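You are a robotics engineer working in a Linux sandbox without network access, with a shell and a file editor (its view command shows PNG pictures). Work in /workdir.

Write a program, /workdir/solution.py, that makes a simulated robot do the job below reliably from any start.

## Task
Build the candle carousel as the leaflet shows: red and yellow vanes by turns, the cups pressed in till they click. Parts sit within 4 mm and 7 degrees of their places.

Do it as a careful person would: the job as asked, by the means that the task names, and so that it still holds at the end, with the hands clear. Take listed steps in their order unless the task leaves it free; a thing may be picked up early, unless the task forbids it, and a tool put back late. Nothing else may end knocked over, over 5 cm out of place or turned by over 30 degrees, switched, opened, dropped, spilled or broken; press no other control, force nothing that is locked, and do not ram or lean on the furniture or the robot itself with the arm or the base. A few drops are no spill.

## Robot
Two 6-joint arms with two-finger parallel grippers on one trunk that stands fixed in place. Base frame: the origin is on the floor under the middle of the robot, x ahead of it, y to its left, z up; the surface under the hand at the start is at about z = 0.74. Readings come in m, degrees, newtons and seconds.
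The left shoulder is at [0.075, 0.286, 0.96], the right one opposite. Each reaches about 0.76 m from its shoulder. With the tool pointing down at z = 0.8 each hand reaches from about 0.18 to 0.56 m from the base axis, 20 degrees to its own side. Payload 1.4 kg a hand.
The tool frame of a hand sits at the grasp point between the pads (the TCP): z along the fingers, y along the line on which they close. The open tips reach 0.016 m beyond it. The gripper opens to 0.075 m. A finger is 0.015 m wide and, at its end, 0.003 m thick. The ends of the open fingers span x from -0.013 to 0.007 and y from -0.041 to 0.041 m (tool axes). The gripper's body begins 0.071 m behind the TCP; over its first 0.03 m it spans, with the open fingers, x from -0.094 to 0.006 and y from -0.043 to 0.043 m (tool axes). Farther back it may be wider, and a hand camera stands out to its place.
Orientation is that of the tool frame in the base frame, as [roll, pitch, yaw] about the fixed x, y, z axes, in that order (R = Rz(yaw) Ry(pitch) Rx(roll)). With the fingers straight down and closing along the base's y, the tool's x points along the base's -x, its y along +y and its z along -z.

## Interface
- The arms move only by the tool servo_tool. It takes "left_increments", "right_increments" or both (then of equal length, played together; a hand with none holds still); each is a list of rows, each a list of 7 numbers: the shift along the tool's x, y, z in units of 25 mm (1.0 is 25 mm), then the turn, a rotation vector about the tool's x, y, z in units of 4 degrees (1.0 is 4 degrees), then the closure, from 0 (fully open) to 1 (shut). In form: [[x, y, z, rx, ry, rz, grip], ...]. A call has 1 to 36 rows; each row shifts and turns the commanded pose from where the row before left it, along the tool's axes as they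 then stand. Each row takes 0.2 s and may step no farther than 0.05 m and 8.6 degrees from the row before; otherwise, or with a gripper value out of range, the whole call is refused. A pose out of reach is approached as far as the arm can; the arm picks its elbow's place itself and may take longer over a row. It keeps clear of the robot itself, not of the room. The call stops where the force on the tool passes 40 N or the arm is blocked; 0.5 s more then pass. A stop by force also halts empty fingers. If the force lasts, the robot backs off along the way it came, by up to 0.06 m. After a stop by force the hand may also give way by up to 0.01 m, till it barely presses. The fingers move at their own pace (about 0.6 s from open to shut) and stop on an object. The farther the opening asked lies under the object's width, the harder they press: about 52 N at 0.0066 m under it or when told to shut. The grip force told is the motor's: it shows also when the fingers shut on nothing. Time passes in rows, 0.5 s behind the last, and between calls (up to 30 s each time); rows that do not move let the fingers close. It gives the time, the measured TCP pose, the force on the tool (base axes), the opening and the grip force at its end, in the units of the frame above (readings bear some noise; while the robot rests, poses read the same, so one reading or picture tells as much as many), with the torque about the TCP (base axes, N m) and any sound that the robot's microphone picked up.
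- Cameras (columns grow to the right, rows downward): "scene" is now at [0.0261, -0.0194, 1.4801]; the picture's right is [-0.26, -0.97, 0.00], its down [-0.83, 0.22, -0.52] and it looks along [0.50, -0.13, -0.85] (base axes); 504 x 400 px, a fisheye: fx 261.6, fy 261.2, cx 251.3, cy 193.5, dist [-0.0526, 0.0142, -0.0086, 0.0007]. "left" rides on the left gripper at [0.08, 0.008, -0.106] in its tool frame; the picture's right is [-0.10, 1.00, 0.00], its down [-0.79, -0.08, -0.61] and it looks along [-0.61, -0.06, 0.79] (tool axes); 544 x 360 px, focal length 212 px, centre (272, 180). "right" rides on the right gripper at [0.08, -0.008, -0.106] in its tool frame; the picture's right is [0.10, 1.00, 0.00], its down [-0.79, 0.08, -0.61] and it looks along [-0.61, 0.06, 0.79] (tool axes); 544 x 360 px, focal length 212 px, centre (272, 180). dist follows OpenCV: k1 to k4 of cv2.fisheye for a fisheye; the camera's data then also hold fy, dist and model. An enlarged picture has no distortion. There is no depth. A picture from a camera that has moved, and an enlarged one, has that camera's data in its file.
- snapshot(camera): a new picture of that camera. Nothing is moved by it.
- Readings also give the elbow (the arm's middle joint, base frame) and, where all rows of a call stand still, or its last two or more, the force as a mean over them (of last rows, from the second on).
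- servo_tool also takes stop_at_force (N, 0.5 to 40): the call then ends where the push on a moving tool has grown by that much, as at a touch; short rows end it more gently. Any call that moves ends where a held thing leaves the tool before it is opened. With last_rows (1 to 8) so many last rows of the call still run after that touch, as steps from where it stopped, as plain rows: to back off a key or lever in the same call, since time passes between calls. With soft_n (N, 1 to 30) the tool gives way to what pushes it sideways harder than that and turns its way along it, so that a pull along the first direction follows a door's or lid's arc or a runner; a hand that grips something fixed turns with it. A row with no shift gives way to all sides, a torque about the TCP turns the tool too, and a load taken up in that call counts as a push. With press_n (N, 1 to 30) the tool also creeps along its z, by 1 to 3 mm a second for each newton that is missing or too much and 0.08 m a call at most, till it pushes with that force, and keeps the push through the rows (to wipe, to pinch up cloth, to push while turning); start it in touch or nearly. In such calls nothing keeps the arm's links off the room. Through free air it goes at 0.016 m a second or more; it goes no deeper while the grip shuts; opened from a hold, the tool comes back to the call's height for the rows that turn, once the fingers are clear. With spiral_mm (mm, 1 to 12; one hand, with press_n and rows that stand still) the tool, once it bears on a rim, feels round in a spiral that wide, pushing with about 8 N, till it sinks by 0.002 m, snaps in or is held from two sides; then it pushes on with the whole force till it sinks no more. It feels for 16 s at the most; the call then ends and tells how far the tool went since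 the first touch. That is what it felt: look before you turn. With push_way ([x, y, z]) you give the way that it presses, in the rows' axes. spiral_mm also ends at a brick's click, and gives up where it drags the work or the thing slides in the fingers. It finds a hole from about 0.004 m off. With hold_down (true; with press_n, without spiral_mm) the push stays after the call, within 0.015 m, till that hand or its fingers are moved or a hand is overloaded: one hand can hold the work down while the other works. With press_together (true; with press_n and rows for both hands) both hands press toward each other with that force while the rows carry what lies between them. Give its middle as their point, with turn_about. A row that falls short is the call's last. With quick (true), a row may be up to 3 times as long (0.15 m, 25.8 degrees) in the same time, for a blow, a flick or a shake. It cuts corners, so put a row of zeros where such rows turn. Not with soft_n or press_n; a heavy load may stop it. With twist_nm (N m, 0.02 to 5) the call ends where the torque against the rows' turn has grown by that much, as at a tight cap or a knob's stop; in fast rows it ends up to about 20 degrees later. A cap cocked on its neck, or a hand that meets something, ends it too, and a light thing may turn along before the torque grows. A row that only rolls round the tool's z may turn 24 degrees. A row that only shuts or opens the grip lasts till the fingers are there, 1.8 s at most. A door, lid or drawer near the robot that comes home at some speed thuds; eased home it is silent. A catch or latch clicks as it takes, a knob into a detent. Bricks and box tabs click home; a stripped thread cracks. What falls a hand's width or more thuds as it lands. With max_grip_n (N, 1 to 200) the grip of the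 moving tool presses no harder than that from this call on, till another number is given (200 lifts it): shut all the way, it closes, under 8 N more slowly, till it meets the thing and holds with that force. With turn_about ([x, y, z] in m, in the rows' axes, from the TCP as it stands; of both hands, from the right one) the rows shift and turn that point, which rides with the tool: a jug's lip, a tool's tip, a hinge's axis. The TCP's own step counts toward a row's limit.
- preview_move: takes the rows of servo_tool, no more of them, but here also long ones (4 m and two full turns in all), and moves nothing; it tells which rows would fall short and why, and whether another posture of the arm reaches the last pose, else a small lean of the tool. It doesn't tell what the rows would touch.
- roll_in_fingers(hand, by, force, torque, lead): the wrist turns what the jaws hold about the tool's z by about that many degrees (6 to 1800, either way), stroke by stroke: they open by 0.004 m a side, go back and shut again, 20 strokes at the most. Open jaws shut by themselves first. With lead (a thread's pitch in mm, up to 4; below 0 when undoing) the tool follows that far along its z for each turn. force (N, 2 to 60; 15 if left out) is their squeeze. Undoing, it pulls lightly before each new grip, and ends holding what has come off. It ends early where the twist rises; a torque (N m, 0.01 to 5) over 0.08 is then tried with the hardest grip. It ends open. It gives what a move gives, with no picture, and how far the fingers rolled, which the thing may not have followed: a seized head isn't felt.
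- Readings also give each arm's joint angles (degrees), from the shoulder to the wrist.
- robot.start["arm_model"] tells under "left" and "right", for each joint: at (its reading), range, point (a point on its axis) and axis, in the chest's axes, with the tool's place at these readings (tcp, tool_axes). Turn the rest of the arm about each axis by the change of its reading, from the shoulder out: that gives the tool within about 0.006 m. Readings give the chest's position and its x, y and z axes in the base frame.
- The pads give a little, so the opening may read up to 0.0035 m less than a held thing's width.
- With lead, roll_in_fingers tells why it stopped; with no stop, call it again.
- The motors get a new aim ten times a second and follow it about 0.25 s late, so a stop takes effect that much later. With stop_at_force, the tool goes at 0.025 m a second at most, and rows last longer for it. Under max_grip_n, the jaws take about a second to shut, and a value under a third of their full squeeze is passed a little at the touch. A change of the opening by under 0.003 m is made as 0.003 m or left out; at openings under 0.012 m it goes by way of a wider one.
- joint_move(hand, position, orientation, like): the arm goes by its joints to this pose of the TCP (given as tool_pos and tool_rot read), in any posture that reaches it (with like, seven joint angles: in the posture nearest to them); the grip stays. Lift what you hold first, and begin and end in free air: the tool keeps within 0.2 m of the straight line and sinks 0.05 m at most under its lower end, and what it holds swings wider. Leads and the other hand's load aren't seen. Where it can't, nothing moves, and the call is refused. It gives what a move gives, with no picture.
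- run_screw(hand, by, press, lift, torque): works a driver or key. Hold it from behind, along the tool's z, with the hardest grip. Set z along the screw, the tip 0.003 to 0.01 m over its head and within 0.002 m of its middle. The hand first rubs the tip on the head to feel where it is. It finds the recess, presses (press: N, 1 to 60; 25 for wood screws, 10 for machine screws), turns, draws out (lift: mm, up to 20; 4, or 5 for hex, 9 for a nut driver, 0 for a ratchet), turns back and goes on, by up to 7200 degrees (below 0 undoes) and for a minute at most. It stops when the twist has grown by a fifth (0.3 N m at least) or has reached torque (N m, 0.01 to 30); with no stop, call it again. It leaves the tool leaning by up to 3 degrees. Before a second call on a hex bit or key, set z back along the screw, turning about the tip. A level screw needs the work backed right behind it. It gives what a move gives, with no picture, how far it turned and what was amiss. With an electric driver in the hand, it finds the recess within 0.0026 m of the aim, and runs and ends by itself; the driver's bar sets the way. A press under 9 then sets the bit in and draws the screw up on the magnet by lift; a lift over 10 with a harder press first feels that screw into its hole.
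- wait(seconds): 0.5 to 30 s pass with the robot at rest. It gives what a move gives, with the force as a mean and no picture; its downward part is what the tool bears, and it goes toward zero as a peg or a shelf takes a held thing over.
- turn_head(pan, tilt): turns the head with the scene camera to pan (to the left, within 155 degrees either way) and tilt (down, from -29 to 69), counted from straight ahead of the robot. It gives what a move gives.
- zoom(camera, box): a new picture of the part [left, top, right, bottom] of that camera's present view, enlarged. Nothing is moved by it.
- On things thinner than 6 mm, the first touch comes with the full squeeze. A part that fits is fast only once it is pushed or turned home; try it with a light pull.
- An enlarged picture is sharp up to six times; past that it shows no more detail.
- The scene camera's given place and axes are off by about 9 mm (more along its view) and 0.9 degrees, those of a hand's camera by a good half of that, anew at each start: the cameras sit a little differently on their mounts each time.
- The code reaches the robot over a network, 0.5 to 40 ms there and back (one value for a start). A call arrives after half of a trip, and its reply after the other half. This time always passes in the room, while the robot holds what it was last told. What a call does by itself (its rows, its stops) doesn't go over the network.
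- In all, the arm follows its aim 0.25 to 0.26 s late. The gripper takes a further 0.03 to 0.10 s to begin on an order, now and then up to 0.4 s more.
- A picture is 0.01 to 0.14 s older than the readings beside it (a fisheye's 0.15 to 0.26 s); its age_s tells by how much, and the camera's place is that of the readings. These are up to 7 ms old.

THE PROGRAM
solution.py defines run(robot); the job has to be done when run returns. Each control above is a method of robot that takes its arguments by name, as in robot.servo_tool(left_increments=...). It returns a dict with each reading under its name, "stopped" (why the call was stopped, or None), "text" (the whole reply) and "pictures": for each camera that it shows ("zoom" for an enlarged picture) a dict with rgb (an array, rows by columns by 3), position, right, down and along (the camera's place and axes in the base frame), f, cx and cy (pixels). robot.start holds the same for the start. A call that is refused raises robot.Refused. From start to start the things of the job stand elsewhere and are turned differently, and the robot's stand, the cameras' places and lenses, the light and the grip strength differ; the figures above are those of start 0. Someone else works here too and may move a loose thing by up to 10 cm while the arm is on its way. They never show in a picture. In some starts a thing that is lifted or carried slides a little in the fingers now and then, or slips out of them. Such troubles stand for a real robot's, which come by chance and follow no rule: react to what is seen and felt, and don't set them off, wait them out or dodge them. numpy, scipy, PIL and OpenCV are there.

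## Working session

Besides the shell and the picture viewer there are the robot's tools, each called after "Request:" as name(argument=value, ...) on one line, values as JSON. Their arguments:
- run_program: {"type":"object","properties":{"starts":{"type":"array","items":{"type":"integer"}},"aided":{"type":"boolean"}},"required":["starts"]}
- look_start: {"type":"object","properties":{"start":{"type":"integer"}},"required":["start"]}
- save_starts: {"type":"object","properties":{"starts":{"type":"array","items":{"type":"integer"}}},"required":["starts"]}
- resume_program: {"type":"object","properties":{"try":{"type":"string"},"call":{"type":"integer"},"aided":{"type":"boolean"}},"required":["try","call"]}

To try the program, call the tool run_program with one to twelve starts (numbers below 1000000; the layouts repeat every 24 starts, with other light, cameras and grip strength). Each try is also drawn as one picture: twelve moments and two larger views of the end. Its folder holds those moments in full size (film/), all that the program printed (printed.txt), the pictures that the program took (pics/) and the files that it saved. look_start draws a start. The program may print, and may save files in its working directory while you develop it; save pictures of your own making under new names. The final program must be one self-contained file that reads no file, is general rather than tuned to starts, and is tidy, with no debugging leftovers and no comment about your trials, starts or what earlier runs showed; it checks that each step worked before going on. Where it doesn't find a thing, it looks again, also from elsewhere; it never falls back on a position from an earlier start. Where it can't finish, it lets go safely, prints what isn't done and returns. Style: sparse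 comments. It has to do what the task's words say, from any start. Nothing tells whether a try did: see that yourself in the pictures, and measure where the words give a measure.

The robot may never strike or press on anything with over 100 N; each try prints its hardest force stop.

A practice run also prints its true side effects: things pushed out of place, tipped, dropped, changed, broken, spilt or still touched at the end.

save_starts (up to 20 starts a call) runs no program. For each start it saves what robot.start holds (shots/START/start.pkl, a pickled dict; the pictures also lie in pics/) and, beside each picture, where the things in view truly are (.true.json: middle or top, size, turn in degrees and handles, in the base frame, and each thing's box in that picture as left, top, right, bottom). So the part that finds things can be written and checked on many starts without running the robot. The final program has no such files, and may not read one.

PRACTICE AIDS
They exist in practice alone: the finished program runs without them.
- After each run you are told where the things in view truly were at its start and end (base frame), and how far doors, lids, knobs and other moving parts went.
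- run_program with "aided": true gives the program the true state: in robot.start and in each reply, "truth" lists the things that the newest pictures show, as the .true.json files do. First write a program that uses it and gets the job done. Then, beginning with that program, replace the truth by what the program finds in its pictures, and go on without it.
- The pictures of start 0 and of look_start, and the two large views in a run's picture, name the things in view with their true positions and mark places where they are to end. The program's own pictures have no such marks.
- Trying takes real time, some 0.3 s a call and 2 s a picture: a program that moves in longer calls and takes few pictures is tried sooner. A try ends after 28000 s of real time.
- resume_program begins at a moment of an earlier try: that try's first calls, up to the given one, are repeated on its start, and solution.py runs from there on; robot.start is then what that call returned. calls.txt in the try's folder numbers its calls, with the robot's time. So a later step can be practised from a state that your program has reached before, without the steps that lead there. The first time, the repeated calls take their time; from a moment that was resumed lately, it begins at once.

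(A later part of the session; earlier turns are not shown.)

```bash
cd /workdir; cat src/i_look.py src/g_cell.py
```

```text
# ---------------------------------------------------------------- looking from the hands

def outlooks(arm, point, distances, leans=(-10, 75), count=300, jitter=0.15):
    """Joint angles, picked at random, at which the hand's camera looks at the point."""
    random, poses = arm.cell.random, []
    facing = heading(point - arm.model.root[:3, 3])
    for _ in range(count):
        T = leaning(facing + random.uniform(-55, 55), random.uniform(*leans), random.uniform(-1, 1) ** 3 * 200)
        ahead = unit([*random.uniform(-jitter, jitter, 2), 1]) * random.uniform(*distances)
        poses.append(shift(*(point - apply(T @ arm.mount, ahead))) @ T)
    q = arm.model.joints_for(np.array(poses))
    return q[arm.model.room(q) > 8]


def telling_views(arm, point, count):
    """Views of the base that tell the most about the arm."""
    q = outlooks(arm, point, (0.2, 0.3), (-15, 50), 900)
    tools = arm.model.true_pose(q)
    q = q[(tools[:, 2, 3] > TABLE_Z + 0.12) & ((tools @ arm.mount)[:, 2, 2] < -0.55)]
    q = q[arm.clearance(q, FULL_OPENING) >= FAR][:70]
    models, doubt, views = [arm.model.linearised(x, arm.mount)[1:] for x in q], arm.model.doubt, []
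    for _ in range(count):
        best = int(np.argmax([np.linalg.slogdet(H @ doubt @ H.T + play)[1] for H, play in models]))
        H, play = models[best]
        doubt = doubt - doubt @ H.T @ np.linalg.solve(H @ doubt @ H.T + play, H @ doubt)
        views.append(q[best])
    return sorted(views, key=lambda x: x[5])


def seat_camera(arm, shots):
    """Finds the camera's place on the hand from the fingers in its pictures."""
    camera = Guess(arm.told_mount, spread(6, 0.4))
    sights = [Sight(picture, camera, fingers(opening), Guess(np.eye(4))) for picture, _, opening in shots]
    snap_to(sights[0], 24, camera)
    adjust(sights, (16, 10, 6, 4))
    if np.median([s.score for s in sights]) < 0.6:
        raise Trouble(f"the {arm.hand} camera doesn't show its fingers")
    arm.mount = camera.pose


def sight_base(cell, arm, picture, q, opening):
    """Fits the hand's camera to the base, and lets the arm's model learn from that."""
    sights = []
    for roll in (0, -4, 4):
        camera = arm.model.expect(q, arm.mount)
        screens = [Thing("fingers", fingers(opening, True), camera.pose @ inv(arm.mount))]
        camera.pose = camera.pose @ turn("z", roll)
        sight = Sight(picture, camera, BASE, Guess(cell.base.pose), screens, 400)
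        for reach, reaches in ((48, (12,)), (8, (8, 5, 4))):
            snap_to(sight, reach, camera)
            adjust([sight], reaches)
            screens[0].pose = camera.pose @ inv(arm.mount)
        sights.append(sight)
    sight = max(sights, key=lambda s: s.score)
    if sight.score > 0.5:
        arm.model.learn(q, arm.mount, sight.camera)
    return sight


def view_base(cell, arm):
    """Learns where the hand and its camera truly are, first from one high view of the base, then from several."""
    shots, top = [], apply(cell.base.pose, [0, 0, 20 * MM])
    way = unit((top - arm.model.root[:3, 3]) * [1, 1, 0])
    first = arm.model.joints_for(frame(arm.model.root[:3, 3] * [1, 1, 0] + 0.33 * way + 1.0 * UP) @ leaning(heading(way), 0))
    for count in (1, 6):
        for i, q in enumerate(telling_views(arm, top, count) if shots else [first]):
            arm.asked = (0.075, 0.045, 0.02)[i % 3]
            arm.travel(q, 0.035)
            cell.call("wait", seconds=0.5)
            shots.append((Picture(cell.robot.snapshot(camera=arm.hand)["pictures"][arm.hand]), arm.q, arm.opening))
        arm.asked = FULL_OPENING
        seat_camera(arm, shots)
        arm.model.forget()
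        sights = [s for s in (sight_base(cell, arm, *shot) for shot in shots) if s.score > 0.5]
        if len(sights) < 0.6 * len(shots):
            return False
    spots = np.c_[circle(0, 0, 0.06), np.full(24, 20 * MM)]
    wood = np.vstack([s.picture.sample(s.picture.project(apply(s.relative(), spots))[None])[0] for s in sights])
    arm.gains = WOOD_RGB / np.median(wood, 0)
    return True


def calibrate(cell, arm):
    """Views the base till it has stood still all the while."""
    for _ in range(4):
        before, seen = cell.base.pose, view_base(cell, arm)
        review(cell)
        if seen and np.linalg.norm(gap(cell.base.pose, before) * [1, 1, 1, 0.1, 0.1, 0.1]) < 0.002:
            return
        arm.model.forget()
    raise Trouble(f"the {arm.hand} camera doesn't show the base")


def known_about(T, origin, mm, degrees):
    """Information on a pose at `origin` that is uncertain by so much along and about the axes of T."""
    A = np.kron(np.eye(2), T[:3, :3])
    A[:3, 3:] = -skew(origin - T[:3, 3]) @ T[:3, :3]
    return np.linalg.inv(A @ np.linalg.inv(spread(mm, degrees)) @ A.T)


def in_fingers(arm, looseness=1.0):
    return known_about(arm.pose(), arm.load.pose[:3, 3], (2 * looseness, 0.7, 2 * looseness), (2.5, 4 * looseness, 2.5))


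def standing(thing, height=1.5):
    """What is known of a thing that isn't in a hand."""
    if thing.state != "loose":
        return spread([3, 3, height], [0.6, 0.6, 4])
    if angle(thing.pose[:3, 2], UP) < 5:
        return spread([6, 6, 1.2], [1.5, 1.5, 8])
    return known_about(frame(thing.middle()), thing.pose[:3, 3], [6, 6, 2], 6)


def whole_of(thing, margin=0.014):
    return apply(thing.pose, box_around(thing.shape.centre, thing.shape.half + margin))


def observe(cell, viewers, known, focus):
    """Fits things to new pictures of the focus, trusting the first camera's place; gives each thing's score.
    While the fit is poor it searches farther, and tries a load as turned between the pads."""
    pictures = [viewer.picture(focus) for viewer in viewers]
    keep("observe", cell, viewers, known, focus, pictures)  #D
    before = [t.pose for t in known]  #D
    tilts = (-14, 14, -30, 30, -52, 52) if any(thing.state == "held" for thing in known) else ()
    best, scores = None, [0]
    for reach, tilt in [(0, 0), (5, 0), (12, 0)] + [(15, tilt) for tilt in tilts]:
        if min(scores) < (0.5 if tilt else 0.58):
            sights = fit_together(cell, viewers, pictures, known, reach * MM, tilt)
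            merit = sum(s.gain - (0.05 * bool(reach) + 0.03 * bool(tilt)) * len(s.points) * s.spacing for s in sights)
            if not best or merit > best[0]:
                counts, marks = np.array([(len(s.points), s.score) for s in sights]).T.reshape(2, len(viewers), -1)
                best, scores = (merit, sights), (counts * marks).sum(0) / (counts.sum(0) + 15)
                how = reach, tilt, marks, counts  #D
    for thing, sight in zip(known, best[1]):
        thing.pose = sight.body.pose
    cell.settle(known)
    note("observe", [t.name for t in known], scores, *how, *[gap(t.pose, b) * MD for t, b in zip(known, before)], "cam", gap(best[1][-1].camera.pose, best[1][-1].camera.prior) * MD, shot=best[1])  #D
    return scores


def fit_together(cell, viewers, pictures, known, reach, tilt):
    """Sights of each thing in each picture, fitted after a search for shifts of up to `reach`."""
    tilted = {arm.load: arm.pose() @ turn("y", tilt) @ arm.hold for arm in cell.arms if arm.load}
    bodies = {thing: Guess(tilted.get(thing, thing.pose), information) for thing, information in known.items()}
    sights, riders = [], []
    for viewer, picture in zip(viewers, pictures):
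        camera = Guess(viewer.camera(), spread(2, 0.3) if sights else None)
        eye = camera.pose[:3, 3]
        for i, (thing, body) in enumerate(bodies.items()):
            screens = cell.screens(eye, thing.middle(), thing.shape.radius, [thing])
            sights.append(Sight(picture, camera, thing.shape, body, screens, 300))
            own = thing is viewer.load
            landmark = camera.known is not None and not i and (own or thing.state != "held")
            if reach and not (own and tilt and not landmark):
                pixels = min(reach, 5 * MM if own else reach) * picture.f / np.linalg.norm(thing.middle() - eye)
                snap_to(sights[-1], int(np.clip(pixels, 4, 120)), camera if landmark else body)
            riders += [Sight(picture, camera, t.shape, body, cell.screens(eye, t.middle(), t.shape.radius, [t]), 110, t.seat)
                       for t in cell.children(thing) if t not in known and t.name in ("pumpkin", "cup")]
    adjust(sights + riders, (12, 8, 5, 4))
    return sights


def look_closer(cell, arm, thing):
    """Finds from the hand how a loose thing truly lies."""
    picture, camera, eye = arm.picture(whole_of(thing, 0.02)), Guess(arm.camera()), cell.head.camera()[:3, 3]
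    keep("closer", cell, arm, thing, picture)  #D
    screens, sights = cell.screens(camera.pose[:3, 3], thing.middle(), thing.shape.radius, [thing]), []
    for reach in (0.008, 0.016, 0.03):
        if not sights or sights[0].score < 0.6:
            sights.append(best_fit(picture, camera, thing.shape, [Guess(thing.pose, standing(thing), 0.12, thing.holder)], screens, reach))
    sight = max(sights, key=lambda s: s.gain)
    if sight.score < 0.6:
        others = guesses(cell, thing.kind, eye, apply(thing.pose, thing.kind.spot), heading(thing.pose[:, 0]))
        sight = max(sight, explain(cell, picture, camera, thing.kind, others, eye, [thing]), key=lambda s: s.gain)
    note("closer", thing.name, sight.score, gap(sight.body.pose, thing.pose) * MD, shot=[sight])  #D
    if sight.score < 0.4:
        cell.forget(thing)
        raise Trouble(f"the {thing.name} isn't where it was")
    thing.pose, thing.holder = sight.body.pose, sight.body.holder


def look_at_load(cell, arm):
    """Finds how the thing lies in the fingers, which hide too much of it for the hand's camera alone."""
    thing = arm.load
    if not arm.holding() or observe(cell, [arm, cell.head], {thing: in_fingers(arm)}, whole_of(thing, 0.02))[0] < 0.2:
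        raise Trouble(f"the {thing.name} isn't in the fingers")


def look_around(cell, kind):
    """Seeks missing parts with the hands' cameras, from places that see past the carousel."""
    for x, y in ((0.6, 0.1), (0.45, 0.35), (0.62, 0.3), (0.4, 0.05)):
        for arm in cell.arms:
            q = outlooks(arm, np.array([x, y * arm.side, TABLE_Z]), (0.3, 0.42), (-10, 45))
            q = q[(arm.model.true_pose(q) @ arm.mount)[:, 2, 2] < -0.7]
            q = q[arm.clearance(q, FULL_OPENING, mate=False) >= FAR] if len(q) else q
            if len(q) and not arm.load:
                cell.park(cell.other(arm))
                arm.asked = FULL_OPENING
                arm.travel(q[np.argmin(arm.sweep(q - arm.q))])
                cell.call("wait", seconds=0.5)
                picture = Picture(cell.robot.snapshot(camera=arm.hand)["pictures"][arm.hand], arm.gains)
                search(cell, arm, Plan([picture], arm.camera()))
                if cell.named(kind.name, "loose"):
                    return


def in_sight(cell, eye, points, but=(), more=()):
    """The share of the points that nothing hides from the eye."""
    hidden = np.zeros(len(points), bool)
    for t in cell.screens(eye, points.mean(0), 0.03, but, more):
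        back = inv(t.pose)
        hidden |= t.shape.blocks(apply(back, eye), apply(back, points), 2 * MM, -0.4 * MM)
    return 1 - hidden.mean()


def post_lookout(cell, arm, points, but):
    """Sends the idle hand to where it sees the points across the working hand's line of sight."""
    idle, middle = cell.other(arm), points.mean(0)
    q = outlooks(idle, middle, (0.2, 0.46), (0, 75), 1100)
    eyes = (idle.model.true_pose(q) @ idle.mount)[:, :3, 3]
    rays = unit(eyes - middle)
    costs = (np.abs(rays @ unit(arm.camera()[:3, 3] - middle)) + 2 * np.maximum(0.4 - rays[:, 2], 0)
             + 1.5 * np.linalg.norm(eyes - middle, axis=1) + 0.2 * idle.sweep(q - idle.q))
    clear = np.nonzero(idle.clearance(q, FULL_OPENING) > 0.028)[0] if len(q) else []
    best = sorted(clear, key=lambda i: costs[i])[:25]
    own = fingers(FULL_OPENING, True)
    best.sort(key=lambda i: costs[i] - 3 * in_sight(cell, eyes[i], points, but, [Thing("fingers", own, idle.model.true_pose(q[i]))]))
    idle.asked = FULL_OPENING
    for i in best[:3]:
        if idle.plan(q[i], 0.022) is not None:
            idle.travel(q[i])
            cell.call("wait", seconds=0.5)
            return idle
    return cell.head


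# ---------------------------------------------------------------- the robot and its head

def box_around(centre, half):
    return np.asarray(centre) + np.array(list(itertools.product((-1, 1), repeat=3))) * half


class Head:
    def __init__(self, cell):
        self.cell, self.gains, self.load = cell, np.ones(3), None
        cell.call("turn_head", pan=0, tilt=56)
        self.view = lens_of(cell.robot.snapshot(camera="scene")["pictures"]["scene"])
        self.pose = camera_pose(self.view)

    def camera(self):
        return self.pose

    def picture(self, points):
        """An enlarged picture from the head that holds these points."""
        P, view = apply(inv(self.pose), points), self.view
        off = np.hypot(P[:, 0], P[:, 1]) + 1e-9
        theta = np.arctan2(off, P[:, 2])
        bent = theta * (1 + sum(k * theta ** (2 * i + 2) for i, k in enumerate(view["dist"])))
        pixels = P[:, :2] * (bent / off)[:, None] * [view["f"], view["fy"]] + [view["cx"], view["cy"]]
        return Picture(self.cell.enlarge("scene", view, pixels), self.gains, camera_pose(view))


class Cell:
    def __init__(self, robot):
        self.robot, self.reply, self.things = robot, robot.start, []
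        self.arms = [Arm(self, hand) for hand in HANDS]
        self.head = self.base = None
        self.clicks, self.strokes, self.misses = 0, 0, collections.Counter()
        self.random = np.random.default_rng(0)

    def call(self, control, **arguments):
        self.reply = getattr(self.robot, control)(**arguments)
        self.clicks += any(sound in self.reply["text"].partition("heard")[2] for sound in ("snap", "click"))
        for arm in self.arms:
            arm.read(self.reply)
        return self.reply

    def enlarge(self, camera, view, pixels):
        size = view["size"]
        lo, hi = np.clip(pixels.min(0), 0, size), np.clip(pixels.max(0), 0, size)
        shape = np.ones(2) if camera == "scene" else size / size[0]
        half = shape * min(max(((hi - lo) / shape).max(), size[0] / 6), (size / shape).min()) / 2
        middle = np.clip((lo + hi) / 2, half, size - half)
        box = np.clip([middle - half, middle + half], 0, size).ravel().tolist()
        return self.robot.zoom(camera=camera, box=box)["pictures"]["zoom"]

    def other(self, arm):
        return self.arms[arm is self.arms[0]]

    def named(self, name, state=None):
        return [t for t in self.things if t.name.endswith(name) and state in (None, t.state)]

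    def children(self, parent):
        return [t for t in self.things if t.parent is parent]

    def forget(self, thing):
        for child in self.children(thing):
            self.forget(child)
        self.things = [t for t in self.things if t is not thing]

    def settle(self, moved):
        """Brings holds, seats and all that rides on these things in line with their new poses."""
        for thing in moved:
            for arm in self.arms:
                if arm.load is thing:
                    arm.hold = inv(arm.pose()) @ thing.pose
            if thing.parent:
                thing.seat = inv(thing.parent.pose) @ thing.pose
            for child in self.children(thing):
                if child not in moved:
                    child.pose = thing.pose @ child.seat
                    self.settle([child])

    @contextlib.contextmanager
    def supposing(self, thing, pose):
        """Has the thing stand elsewhere for a while, in thought."""
        before, thing.pose = thing.pose, pose
        self.settle([thing] if thing.state == "set" else [])
        try:
            yield
        finally:
            thing.pose = before
            self.settle([thing] if thing.state == "set" else [])

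    def turned(self, degrees):
        turntable = self.named("turntable", "set")[0]
        return self.supposing(turntable, turntable.pose @ turn("z", degrees))

    def park(self, arm):
        """Takes the arm aside; a load stays low over the table."""
        goal = arm.rest
        if arm.load:
            q = arm.model.joints_for(np.array([shift(x, y * arm.side, z) @ leaning(10 * arm.side, 30) for z in np.arange(0.85, 1.1, 0.04)
                                               for x, y in ((0.4, 0.4), (0.45, 0.34), (0.37, 0.32), (0.48, 0.42))]))
            q = q[arm.model.room(q) > 6]
            q[:, 5] = arm.q[5]
            goal = q[np.argmax(np.minimum(arm.clearance(q, arm.opening, arm.carried(), mate=False), 0.03))]
        if arm.sweep(goal - arm.q) > 0.03:
            arm.travel(goal)

    def screens(self, eye, point, radius, but=(), more=()):
        """The things and arms that may hide something within `radius` of the point."""
        ray, reach = unit(point - eye), np.linalg.norm(point - eye)
        found = []
        for t in [*self.things, *more, *(s for arm in self.arms for s in arm.screens())]:
            if t.name == "arm":
                found.append(t)
            elif t not in but and t.name != "leaflet":
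                to = t.middle() - eye
                if np.linalg.norm(to - ray * np.clip(to @ ray, 0, reach)) < radius + t.shape.radius:
                    found.append(t)
        return found
```

```bash
cd /workdir; cat src/e_world.py src/d_arm.py src/b_parts.py
```

```text
# ---------------------------------------------------------------- keeping clear

def ball_row(a, b, radius, count):
    return [(*p, radius) for p in np.linspace(a, b, count)]


def finger_balls():
    z, front, back, thick = np.array(FINGER_ROOT + FINGER).T
    balls = []
    for at, count in ((15, 4), (10, 4), (4, 5), (-3, 5), (-11, 6), (-20, 5), (-30, 4), (-42, 4), (-58, 4)):
        r = np.interp(at, z, thick) / 2
        balls += ball_row((np.interp(at, z, front) - r, r, at), (np.interp(at, z, back) + r, r, at), r, count)
    return np.array(balls) * MM


FINGER_BALLS = finger_balls()
PALM_BALLS = MM * np.array(
    [(x, y, -80, 15) for x in (-6, -31, -56, -81) for y in (-32, -11, 11, 32)] + [(-80, 0, -102, 18)]
    + ball_row((-44, 0, -105), (-44, 0, -140), 32, 2) + ball_row((-5, 0, -120), (68, 0, -119), 8, 7))
LINK_BALLS = {1: MM * np.array(ball_row((0, 0, 90), (0, 0, 264), 48, 4)),
              2: MM * np.array(ball_row((55, 0, 55), (245, 0, 60), 42, 5)),
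              3: MM * np.array(ball_row((10, 0, -35), (5, 0, -70), 40, 2)),
              4: MM * np.array(ball_row((0, 0, 0), (60, 0, 0), 38, 3))}
FAR = 0.04


def hand_balls(opening, hand):
    lens = MM * np.array([90, 8 if hand == "left" else -8, -118, 17])
    balls = np.vstack([FINGER_BALLS, FINGER_BALLS * [1, -1, 1, 1], PALM_BALLS, lens])
    moving = np.repeat([0.5, -0.5, 0], [len(FINGER_BALLS), len(FINGER_BALLS), len(PALM_BALLS) + 1])
    return balls[:, :3] + np.multiply.outer(np.multiply.outer(opening, moving), [0, 1, 0]), balls[:, 3]


def carry(T, P):
    """Points P in each of the frames T."""
    return P @ np.swapaxes(T[..., :3, :3], -1, -2) + T[..., None, :3, 3]


def clearance(centres, radii, things):
    """For each set of balls, the least distance to the table and the things, up to FAR."""
    least = np.minimum((centres[..., 2] - radii).min(-1) - TABLE_Z, FAR)
    lo, hi = centres.min((0, 1)) - radii.max() - FAR, centres.max((0, 1)) + radii.max() + FAR
    for thing in things:
        a, b = thing.bounds()
        if (a < hi).all() and (b > lo).all():
            reach = radii + FAR
            near = np.ones(centres.shape[:2], bool)
            for k in range(3):
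                near &= (centres[..., k] > a[k] - reach) & (centres[..., k] < b[k] + reach)
            i, j = np.nonzero(near)
            np.minimum.at(least, i, thing.shape.distance(apply(inv(thing.pose), centres[i, j])) - radii[j] - thing.margin)
    return least


def body_distance(P):
    """How far the points are from the robot's plate, the arms' columns and the head's pole."""
    x, y, z = P[..., 0], np.abs(P[..., 1]), P[..., 2]
    plate = np.hypot(np.maximum(x - 0.168, 0), np.maximum(z - 0.865, 0))
    column = np.hypot(x - 0.03, y - 0.3) - np.where(z < 1.04, 0.092, 0.06)
    return np.minimum(np.minimum(plate, column), np.hypot(x, y) - 0.07)


class Balls:
    def __init__(self, centres, radii):
        self.centres, self.radii = centres, radii

    def blocks(self, eye, P, *_):
        length = np.linalg.norm(P - eye, axis=1, keepdims=True)
        to = self.centres - eye
        along = (P - eye) / length @ to.T
        return (((to ** 2).sum(1) - along ** 2 < self.radii ** 2) & (along > 0.08) & (along < length)).any(1)


class Thing:
    """`state` is "loose", "held", "set" (in its place) or "scenery"; `margin` is kept clear besides."""

    def __init__(self, name, shape, pose, state="loose", margin=0.0):
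        self.name, self.shape, self.pose, self.state, self.margin = name, shape, pose, state, margin
        self.kind, self.holder = KINDS.get(name), None
        self.parent = self.socket = self.seat = self.look = None

    def middle(self):
        return apply(self.pose, self.shape.centre)

    def bounds(self):
        half = np.abs(self.pose[:3, :3]) @ self.shape.half + self.margin
        return self.middle() - half, self.middle() + half


class Socket:
    """A place for a part: its foot comes to lie at `seat` on the parent, `depth` below where the two first meet."""

    def __init__(self, parent, seat, depth):
        self.parent, self.seat, self.depth = parent, seat, depth

    def pose(self):
        return self.parent.pose @ self.seat

    def rim(self):
        """Points on the part and the parent around where they meet."""
        return apply(self.pose(), np.vstack([box_around([0, 0, self.depth + z], [0.005, 0.005, 0.001]) for z in (0.003, 0.01)]))

    def misfit(self, thing):
        """How far the thing is beside and above its seat in mm, and how far it is turned from it in degrees."""
        T = inv(self.pose()) @ thing.pose
        turned = np.degrees(np.linalg.norm(log_rot(T[:3, :3]))) if thing.kind.family == "vane" else angle(T[:3, 2], UP)
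        return np.hypot(*T[:2, 3]) / MM, T[2, 3] / MM, turned

    def resting(self, thing):
        """The thing's pose on the parent once it is let go; a vane droops a little."""
        if thing.kind.family == "vane":
            return self.seat @ shift(z=0.7 * MM) @ turn("y", 2.2)
        return self.seat @ turn("z", heading((inv(self.pose()) @ thing.pose)[:, 0]))

    def receive(self, thing):
        thing.state, thing.parent, thing.socket, thing.holder = "set", self.parent, self, None
        thing.seat = self.resting(thing)
        thing.pose = self.parent.pose @ thing.seat


SOCKETS = {"turntable": ("base", [shift(z=26 * MM)], 72), "pumpkin": ("turntable", around(41, 0.8, 3), 11.2),
           "cup": ("base", around(96.1, 9.3, 3), 10.7), "candle": ("cup", [shift(z=18.6 * MM)], 16),
           "hub": ("turntable", [shift(z=175.2 * MM)], 16), "vane": ("hub", around(20.6, 2.4, 6), 14.2)}


def free_sockets(cell, kind):
    """The empty places for that kind; red and yellow vanes go by turns."""
    parent_name, seats, depth = SOCKETS[kind.family]
    sockets = []
    for parent in cell.named(parent_name):
        here = [t for t in cell.children(parent) if t.kind.family == kind.family]
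        slots = [int(np.argmin([np.abs(t.socket.seat - s).max() for s in seats])) for t in here]
        for i, seat in enumerate(seats):
            by_turns = kind.family != "vane" or all((i - k) % 2 == (t.kind is not kind) for k, t in zip(slots, here))
            if parent.state in ("set", "scenery") and i not in slots and by_turns:
                sockets.append(Socket(parent, seat, depth * MM))
    return sockets


def route(start, goal, nodes, clear_between, lengths):
    """The shortest way over some of the nodes; steps are tried only when they lie on it."""
    nodes = np.vstack([start, goal, nodes])
    cost = lengths(nodes[:, None] - nodes) + 0.03
    tried = set()
    for _ in range(400):
        before = dijkstra(cost, indices=1, return_predecessors=True)[1]
        way = [0]
        while way[-1] > 1 or len(way) == 1:
            way.append(before[way[-1]])
        if way[-1] != 1:
            return None
        for a, b in zip(way, way[1:]):
            if (a, b) not in tried:
                if not clear_between(nodes[a], nodes[b]):
                    cost[a, b] = cost[b, a] = 0
                    break
                tried.add((a, b))
        else:
            return nodes[way]
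    return None


# ---------------------------------------------------------------- the arms

def turns(axis, degrees):
    a = np.radians(degrees)
    i, j = (axis + 1) % 3, (axis + 2) % 3
    T = np.tile(np.eye(4), np.shape(a) + (1, 1))
    T[..., i, i] = T[..., j, j] = np.cos(a)
    T[..., j, i], T[..., i, j] = np.sin(a), -np.sin(a)
    return T


class Linkage:
    """The arm as its motors read it. Joints: swivel, shoulder, elbow, wrist pitch, wrist side, roll."""
    AXES = (2, 1, 1, 1, 0, 2)
    SQUARE = np.array([0, 0, 90, 90, 90, 0.0])

    def __init__(self, model, chest):
        used = [i for i, a in enumerate(model["axis"]) if np.any(a)]
        at, limits, point, axis = (np.array(model[k], float)[used] for k in ("at", "range", "point", "axis"))
        moved, points, signs = np.eye(4), [], []
        for i in range(6):
            points.append(apply(moved, point[i]))
            signs.append(np.sign((moved[:3, :3] @ axis[i])[self.AXES[i]]))
            moved = moved @ frame(point[i]) @ turn(axis[i], self.SQUARE[i] - at[i]) @ frame(-point[i])
        wrist = np.array([points[5][0], points[0][1], points[4][2]])
        points[0][2] = points[1][2]
        self.root = chest @ frame(points[0])
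        self.links = [(b - a) * [1, 0, 1] for a, b in zip(points[:4], points[1:4] + [wrist])]
        self.tool = frame((apply(moved, model["tcp"]) - wrist) * [1, 0, 1], np.diag([-1.0, 1, -1]))
        self.limits = np.sort((limits - self.SQUARE[:, None]) * np.array(signs)[:, None], axis=1)

    def chain(self, q, root):
        T, frames = root, []
        for i, axis in enumerate(self.AXES):
            if 0 < i < 5:
                T = T @ frame(self.links[i - 1])
            T = T @ turns(axis, q[..., i])
            frames.append(T)
        return frames

    def pose(self, q):
        return self.chain(q, self.root)[-1] @ self.tool

    def solve(self, W):
        """Joint angles for wrist frames given in the root's axes; NaN beyond reach."""
        swivel = np.degrees(np.arctan2(W[..., 1, 3], W[..., 0, 3]))
        W = turns(2, -swivel) @ W
        side = -np.arcsin(np.clip(W[..., 1, 2], -1, 1))
        pitch = np.arctan2(W[..., 0, 2], W[..., 2, 2])
        roll = np.arctan2(W[..., 1, 0], W[..., 1, 1])
        shoulder, upper, fore, drop = (v[2] + 1j * v[0] for v in self.links)
        aim = W[..., 2, 3] + 1j * W[..., 0, 3] - drop * np.exp(1j * pitch) - shoulder
        cos = (np.abs(aim) ** 2 - abs(upper) ** 2 - abs(fore) ** 2) / (2 * abs(upper) * abs(fore))
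        elbow = np.where(np.abs(cos) < 1, np.arccos(np.clip(cos, -1, 1)), np.nan) - np.angle(fore / upper)
        lift = np.angle(aim) - np.angle(upper + fore * np.exp(1j * elbow))
        bend = wrap(np.degrees(pitch - lift - elbow) + 90) - 90
        return np.stack([swivel, np.degrees(lift), np.degrees(elbow), bend, np.degrees(side), np.degrees(roll)], -1)

    def angles(self, T):
        return self.solve(inv(self.root) @ T @ inv(self.tool))


class ArmModel(Linkage):
    """Where the tool truly is: joint offsets, root and tool offsets and sag, learnt from pictures."""

    def __init__(self, model, chest):
        super().__init__(model, chest)
        self.forget()

    def forget(self):
        self.errors = np.concatenate([np.zeros(18), [0.15, 0.08, 0.15]])
        self.doubt = np.diag(np.concatenate([[1, 1.2, 1, 2, 2, 2.5], [22, 18, 6, 0.5, 0.5, 0.8],
                                             [2, 2, 2, 0.4, 0.4, 0.4], [0.2, 0.2, 0.2]]) ** 2)

    def offsets(self, errors):
        scale = np.array([MM] * 3 + [np.pi / 180] * 3)
        return nudge(self.root, errors[6:12] * scale), self.tool @ nudge(np.eye(4), errors[12:18] * scale)

    def slack(self, q, errors):
        upper, fore, hand = np.moveaxis(np.radians(np.cumsum(q[..., 1:4], -1)), -1, 0)
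        load = np.stack([1.2 * np.sin(upper) + 0.9 * np.cos(fore), 0.9 * np.cos(fore), -1.5 * np.sin(hand)], -1)
        out = np.zeros(np.shape(q)) + errors[:6]
        out[..., 1:4] += load * errors[18:]
        return out

    def frames(self, q, errors=None):
        errors = self.errors if errors is None else errors
        root, tool = self.offsets(errors)
        frames = self.chain(q + self.slack(q, errors), root)
        return frames + [frames[-1] @ tool]

    def true_pose(self, q):
        return self.frames(q)[-1]

    def joints_for(self, T):
        root, tool = self.offsets(self.errors)
        q = self.solve(inv(root) @ T @ inv(tool))
        return q - self.slack(q, self.errors)

    def room(self, q):
        """Degrees left before the nearest joint limit; -inf beyond reach."""
        return np.nan_to_num(np.minimum(q - self.limits[:, 0], self.limits[:, 1] - q).min(-1), nan=-np.inf)

    def jacobian(self, q, point):
        frames = self.frames(q)
        axes = np.stack([T[..., :3, a] for T, a in zip(frames, self.AXES)], -2)
        levers = point[..., None, :] - np.stack([T[..., :3, 3] for T in frames[:6]], -2)
        return np.swapaxes(np.concatenate([cross(axes, levers), axes], -1), -1, -2)

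    def linearised(self, q, mount):
        seen = self.true_pose(q) @ mount
        H = np.array([gap(self.frames(q, self.errors + 0.01 * e)[-1] @ mount, seen) for e in np.eye(21)]).T / 0.01
        J = self.jacobian(q, seen[:3, 3]) * np.radians([0.14, 0.04, 0.04, 0.05, 0.06, 0.06])
        return seen, H, J @ J.T + np.linalg.inv(spread(0.4, 0.06))

    def expect(self, q, mount):
        seen, H, play = self.linearised(q, mount)
        return Guess(seen, np.linalg.inv(H @ self.doubt @ H.T + play))

    def learn(self, q, mount, camera):
        """Takes in a camera pose that was fitted starting from `expect`."""
        seen, H, play = self.linearised(q, mount)
        gain = self.doubt @ H.T @ np.linalg.inv(H @ self.doubt @ H.T + play)
        self.errors = self.errors + gain @ gap(camera.pose, seen)
        self.doubt = self.doubt - gain @ (H @ self.doubt @ H.T + play - camera.covariance) @ gain.T


def tool_reading(reply, hand):
    return frame(reply[hand + "_tool_pos"], Rotation.from_euler("xyz", reply[hand + "_tool_rot"], degrees=True).as_matrix())


# ---------------------------------------------------------------- the kit, in mm; a part's origin is its foot

def rounded(length, width, r):
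    corners = ((1, 1), (-1, 1), (-1, -1), (1, -1))
    return np.vstack([circle(sx * (length / 2 - r), sy * (width / 2 - r), r, 16)[np.arange(4 * i, 4 * i + 5) % 16]
                      for i, (sx, sy) in enumerate(corners)])


def board(length, width, holes, radius):
    return Shape([Plate("wood", rounded(length, width, 9.5), 20, shift(z=0.01))],
                 [Mouths([circle(holes, y, radius) for y in (-75, 0, 75)], 20)])


def row_of(x, z):
    return [shift(x * MM, y * MM, z * MM) for y in (-75, 0, 75)]


def around(x, z, count):
    return [turn("z", 360 * i / count) @ shift(x * MM, 0, z * MM) for i in range(count)]


LEAF_SIDE = [(0, 7.8), (1.2, 12), (3, 13.8), (5.5, 14.1), (10, 12.7), (14.5, 11.6), (17.5, 12.6), (21, 17.2), (23.5, 21),
             (26, 21.9), (29, 20.3), (33, 17.5), (36.5, 17.2), (40, 19.7), (43, 22.7), (45.5, 23.9), (48, 22.9),
             (52, 18.9), (56, 16), (60, 16.2), (65, 17.7), (68, 17.3), (71, 13.8), (74.5, 6), (78, 0.9), (82, 1.1)]
LEAF = shift(26.6 * MM, 0, 27.2 * MM) @ turn("x", -30.5)


def vane(colour):
    stem = [(-3.8, 0), (3.8, 0), (4.6, 0.9), (4.6, 14.2), (18.2, 14.2), (36, 23.1), (36, 30.8), (-5.9, 30.9), (-5.9, 14.2),
            (-4.6, 14.2), (-4.6, 0.9)]
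    leaf = [(x, -y) for x, y in LEAF_SIDE] + [(85.6, 0)] + LEAF_SIDE[::-1]
    return Shape([Plate("wood", stem, 4.8, turn("x", 90)), Plate(colour, leaf, 1.5, LEAF, sharp=False)])


BASE = Shape([Lathe("wood", [(0, 3, 0), (122, 3, 0), (122, 20, 1), (0, 20, 0)], 96),
              Lathe("metal", [(0, 20, 0), (8.15, 20, 1), (8.15, 23.4, 1), (2.8, 23.4, 0), (2.8, 91, 0), (0.8, 98, 0),
                              (0, 98, 0)], 24)],
             [Mouths(ring_of(circle(96.1, 0, 5.5), 3), 20)])
TURNTABLE = Shape([Lathe("green", [(0, 0, 0), (61, 0, 1), (61, 12, 1), (0, 12, 0)]),
                   Lathe("wood", [(0, 12, 0), (10.6, 12, 1), (10.3, 87, 0), (11.6, 95, 0), (10.3, 101, 0), (10, 159.3, 0),
                                  (8.5, 164, 0), (11, 170.3, 0), (11, 175.2, 1), (6, 175.2, 1), (6, 189.3, 0), (4.8, 191.2, 1),
                                  (0, 191.2, 0)], rough=0.25)],
                  [Mouths(ring_of(circle(41, 0, 4.7), 3), 12)])
PUMPKIN = Shape([Lathe("orange", [(0, 15, 0), (10, 15, 0), (12.9, 17, 0), (15.2, 21, 0), (16.3, 25, 0), (16.3, 29, 0),
                                  (15.6, 33, 0), (13.4, 37, 0), (10.5, 39.4, 0), (7, 40, 0), (0, 38, 0)], 24, 0.7),
                 Lathe("wood", [(0, 0, 0), (3.2, 0, 0), (4, 1, 0), (4, 11.2, 0), (11, 11.2, 1), (11, 15.2, 1), (0, 15.2, 0)]),
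                 Lathe("stalk", [(0, 38, 0), (2.9, 39, 0), (1.7, 45, 0), (0, 48, 0)], 12, 1.2)])
CUP = Shape([Lathe("brass", [(0, 0, 0), (4.2, 0, 0), (5, 1.2, 0), (5, 11, 0), (16.7, 11, 0), (19, 13.6, 1), (12, 15.6, 1),
                             (12, 34.6, 1), (9.3, 34.6, 1), (8.35, 33.6, 1), (8.35, 18.6, 1), (0, 18.6, 0)])])
CANDLE = Shape([Lathe("wax", [(0, 0, 0), (7.2, 0, 0), (8, 1, 0), (8, 72.5, 0), (7.2, 73.7, 1), (0, 74, 0)], 32),
                Lathe("wick", [(0, 74, 0), (0.6, 74, 0), (0.6, 82, 0), (0, 82, 0)], 6)])
HUB = Shape([Lathe("wood", [(0, 0, 0), (29, 0, 0), (29, 16.6, 1), (0, 16.6, 0)]),
             Lathe("dark", [(0, 16.6, 0), (9.6, 16.6, 1), (7, 21, 0), (10.9, 26, 0), (10.9, 30, 0), (9, 31, 0),
                            (8.4, 39.7, 0), (0.3, 48, 0), (0, 48, 0)], 24, 0.3)],
            [Mouths(ring_of(oblong(20.6, 0, 9.3, 5.3), 6), 16.6)])
LEAFLET = Shape([Plate("paper", [(0, 0), (175, 0), (175, 260), (148, 260)], 424, turn("x", 90))])
BOARDS = {board(200, 220, -75, 5.3): {"cup": row_of(-75, 9.5), "candle": row_of(-17, 6), "vane": row_of(36, 6)},
          board(120, 200, -34.6, 4.2): {"pumpkin": row_of(-34.6, 9.3), "vane": row_of(27, 6)}}


class Kind:
    """`paint` finds it, in a patch of at least `area` mm2 about `spot`. It lies at one of the `rests`, given as roll and
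    pitch, or near one of the `leanings`; a turn by `period` about its axis doesn't show."""

    def __init__(self, name, shape, count, paint, area, spot, rests, leanings, period=None):
        self.name, self.shape, self.count, self.paint, self.area = name, shape, count, paint, area
        self.spot, self.period, self.family = np.array(spot) * MM, period, name.split()[-1]
        self.rests, self.leanings = ([r if np.ndim(r) else (r, 0) for r in rolls] for rolls in (rests, leanings))


VANE_LIES = ([(41, 10.5), (53, 6)],
             [(0, 0), (25, 5), (85, 5), (120, 0), (150, 0), (180, 0), (-144, 0), (-90, 0), (-45, 10), (30, -15), (60, -15),
              (100, -15), (-120, -15), (-170, -15)])
KINDS = {k.name: k for k in (
    Kind("turntable", TURNTABLE, 1, "green", 2500, (0, 0, 12), (0, 106), (), 120),
    Kind("pumpkin", PUMPKIN, 3, "orange", 250, (0, 0, 28), (0, 72), (100, 138)),
    Kind("cup", CUP, 3, "brass", 200, (0, 0, 19), (0, 42, 108, 180), (25, 75)),
    Kind("candle", CANDLE, 3, "white", 150, (0, 0, 55), (0, 90), (75, 105)),
    Kind("hub", HUB, 1, "wood", 700, (0, 0, 14), (0, 90, 132), (), 60),
    Kind("red vane", vane("red"), 3, "red", 200, (68, 0, 28), *VANE_LIES),
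    Kind("yellow vane", vane("yellow"), 3, "yellow", 200, (68, 0, 28), *VANE_LIES))}

FINGER = [(-30, 9.1, -37.2, 12.8), (-13.2, 8.5, -27.3, 6.5), (16, 6.8, -6, 2.55)]
FINGER_ROOT = [(-70, 9, -94, 28), (-58, 8.5, -88, 24), (-48, 8.5, -62, 20)]
FULL_OPENING = 0.075


def fingers(opening, whole=False):
    return Shape([Finger(FINGER_ROOT * whole + FINGER, opening / 2 + 0.7 * MM, side) for side in (1, -1)])


# ---------------------------------------------------------------- colours

WOOD_RGB, TABLE_RGB = np.array([200, 168, 124]), np.array([128, 97, 76])
# From pale to deep, as log(red / green) and log(green / blue), and the width of that band.
TINTS = {"wood": (0.13, 0.24, 0.25, 0.55, 0.06), "yellow": (0.17, 0.5, 0.28, 1.35, 0.065),
         "orange": (0.45, 0.44, 0.76, 1.42, 0.1), "red": (0.42, 0.0, 1.25, 0.25, 0.12),
         "green": (-0.05, 0.25, -0.16, 0.65, 0.08), "brass": (0.15, 0.6, 0.6, 1.7, 0.17),
         "white": (0.0, 0.02, 0.08, 0.15, 0.06), "wax": (0.0, 0.02, 0.18, 0.27, 0.05),
         "paper": (-0.02, -0.08, 0.04, 0.02, 0.07), "stalk": (0.15, 0.3, 0.4, 0.5, 0.1)}


def tint(paint, rgb, slack=1.0):
    """How well the colours pass for that paint, from 0 to 1."""
    u0, v0, u1, v1, width = TINTS[paint]
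    c = np.log(rgb + 4)
    u, v, du, dv = c[..., 0] - c[..., 1] - u0, c[..., 1] - c[..., 2] - v0, u1 - u0, v1 - v0
    t = np.clip((u * du + v * dv) / (du * du + dv * dv), 0, 1)
    return 1 / (1 + (((u - t * du) ** 2 + (v - t * dv) ** 2) / (slack * width) ** 2) ** 2)


def plausible(paint, inner, outer, rim):
    """How likely an edge with these colours on its two sides is one of that paint."""
    if paint == "hole":
        return (inner.sum(-1) < 0.85 * outer.sum(-1)) * 1.0
    if paint == "hand":
        grey = np.abs(inner[..., 0] - inner[..., 2]) < 15 + 0.25 * inner[..., 0]
        return np.where(inner.sum(-1) < outer.sum(-1), 1.0, 0.3) * np.where(grey, 1.0, 0.3)
    if paint not in TINTS:
        return np.ones(inner.shape[:2])
    mine, beyond = tint(paint, inner, 1.3), tint(paint, outer)
    if paint == "brass":
        mine = np.maximum(mine, inner[..., 0] > 225)
    if paint == "wood":
        return 0.35 + 0.65 * np.where(rim, mine, np.maximum(mine, beyond))
    return (0.15 + 0.85 * np.where(rim, mine, np.maximum(mine, beyond))) * (1 - 0.4 * beyond * rim)
```

```bash
cd /workdir; cat dev/lg.sh; ls runs | tail -12; W=230 dev/lg.sh 031_start30 780 850 | head -120
```

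```text
#!/bin/bash
# lg.sh run from to [pattern]
grep -v "stops so far: [0-9]*$" /workdir/runs/$1*/log.txt | awk -v a=$2 -v b=$3 '$1>=a && $1<=b' | grep "${4:-.}" | sed -E "s/ cam \[.*//; s/^([0-9]+) [0-9]+\/[0-9]+/\1/; s/'//g" | cut -c1-${W:-150}
030_start10
030_start11
030_start19
030_start7
031_start26
031_start27
031_start29
031_start30
031_start32
031_start34
031_start42
031_start67
783 doubtful turntable 5
783 carousel [0.79 0.72 0.72 0.72 0.75 0.79 0.77 0.68 0.72 0.65 0.78 0.76 0.77 0.83] [0.50 -0.01] [72.2, -159.8, 37.5]
784 CHECKPOINT 784 
784 ROUTE red vane 2.55 loose left 1.33 [6.9 0.0 32.4]  left 1.23 0 lean 38.78 39.33
786 closer red vane 0.75 [-3.3 0.8 3.5 -0.1 0.2 -0.0]
793 at grasp [-0.35 0.04 0.21 0.06 0.27 0.33]
794 closed red vane 4.40 4.80 24.40
795 drawn 7.97 1.50 [-0.30 -0.60 -0.30]
796 drawn 15.26 1.50 [-0.60 -0.80 0.80]
797 drawn 22.04 1.50 [-0.10 -0.50 0.40]
799 bears [-0.50 0.40 0.00]
801 observe [red vane] [0.61] 0 0 [0.69 0.53] [178.0 55.0] [-1.2 -0.4 1.4 -0.2 0.1 0.0]
802 CHECKPOINT 802 
802 ROUTE red vane 0.93 held left 0.00 [8.1 0.1 31.0]  left 0.93 0 lean 39.47 39.40
808 over True 0.54 29.38 0.51
812 observe [hub, red vane] [0.70 0.69] 0 0 [0.65 0.76 0.81 0.69] [163.0 142.0 183.0 201.0] [-0.08 0.13 -0.54 -0.02 -0.94 0.60] [2.0 -0.8 -1.0 -0.3 -0.0 0.1]
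812 misfit 3.05 28.23 1.57
817 over True 0.31 18.74 0.36
819 observe [hub, red vane] [0.53 0.53] 12 0 [0.48 0.43 0.63 0.62] [200.0 91.0 189.0 207.0] [1.5 -0.4 10.1 -2.3 -3.5 0.4] [0.47 -0.72 0.03 0.10 0.29 0.64]
819 misfit 0.71 7.19 4.84
821 over True 0.37 17.07 0.02
822 enter 2.12 13.46 0.42 F [2.5 -1.7 0.5]
823 enter 2.28 10.62 0.63 F [2.8 -2.6 1.5]
824 down 4.61 7.29 1.87 F [1.0 -1.3 1.7]
825 bear 3 1.85 6.07 1.46 F [-0.9 1.9 0.7]
826 bear 6 1.18 5.35 1.25 F [0.4 -0.8 4.4]
827 bear 10 2.01 1.78 1.06 F [2.8 -1.4 7.0]
830 observe [hub, red vane] [0.37 0.53] 5 0 [0.13 0.21 0.59 0.64] [144.0 47.0 174.0 192.0] [5.5 -1.1 0.4 0.4 1.1 -1.4] [0.4 -1.3 -3.5 0.3 1.9 0.1]
830 misfit 2.18 2.22 1.92
840 doubtful hub 5
840 doubtful hub 36
840 carousel [0.77 0.49 0.75 0.67 0.61 0.76 0.86 0.64 0.58 0.61 0.77 0.03 0.08 0.02 0.13] [0.50 -0.01] [72.0, -160.4, -144.2]
840 gone hub 0.03
840 gone red vane 0.08
840 gone red vane 0.02
840 gone red vane 0.13
840 seated? hub 0.10 182
844 CHECKPOINT 844 
```

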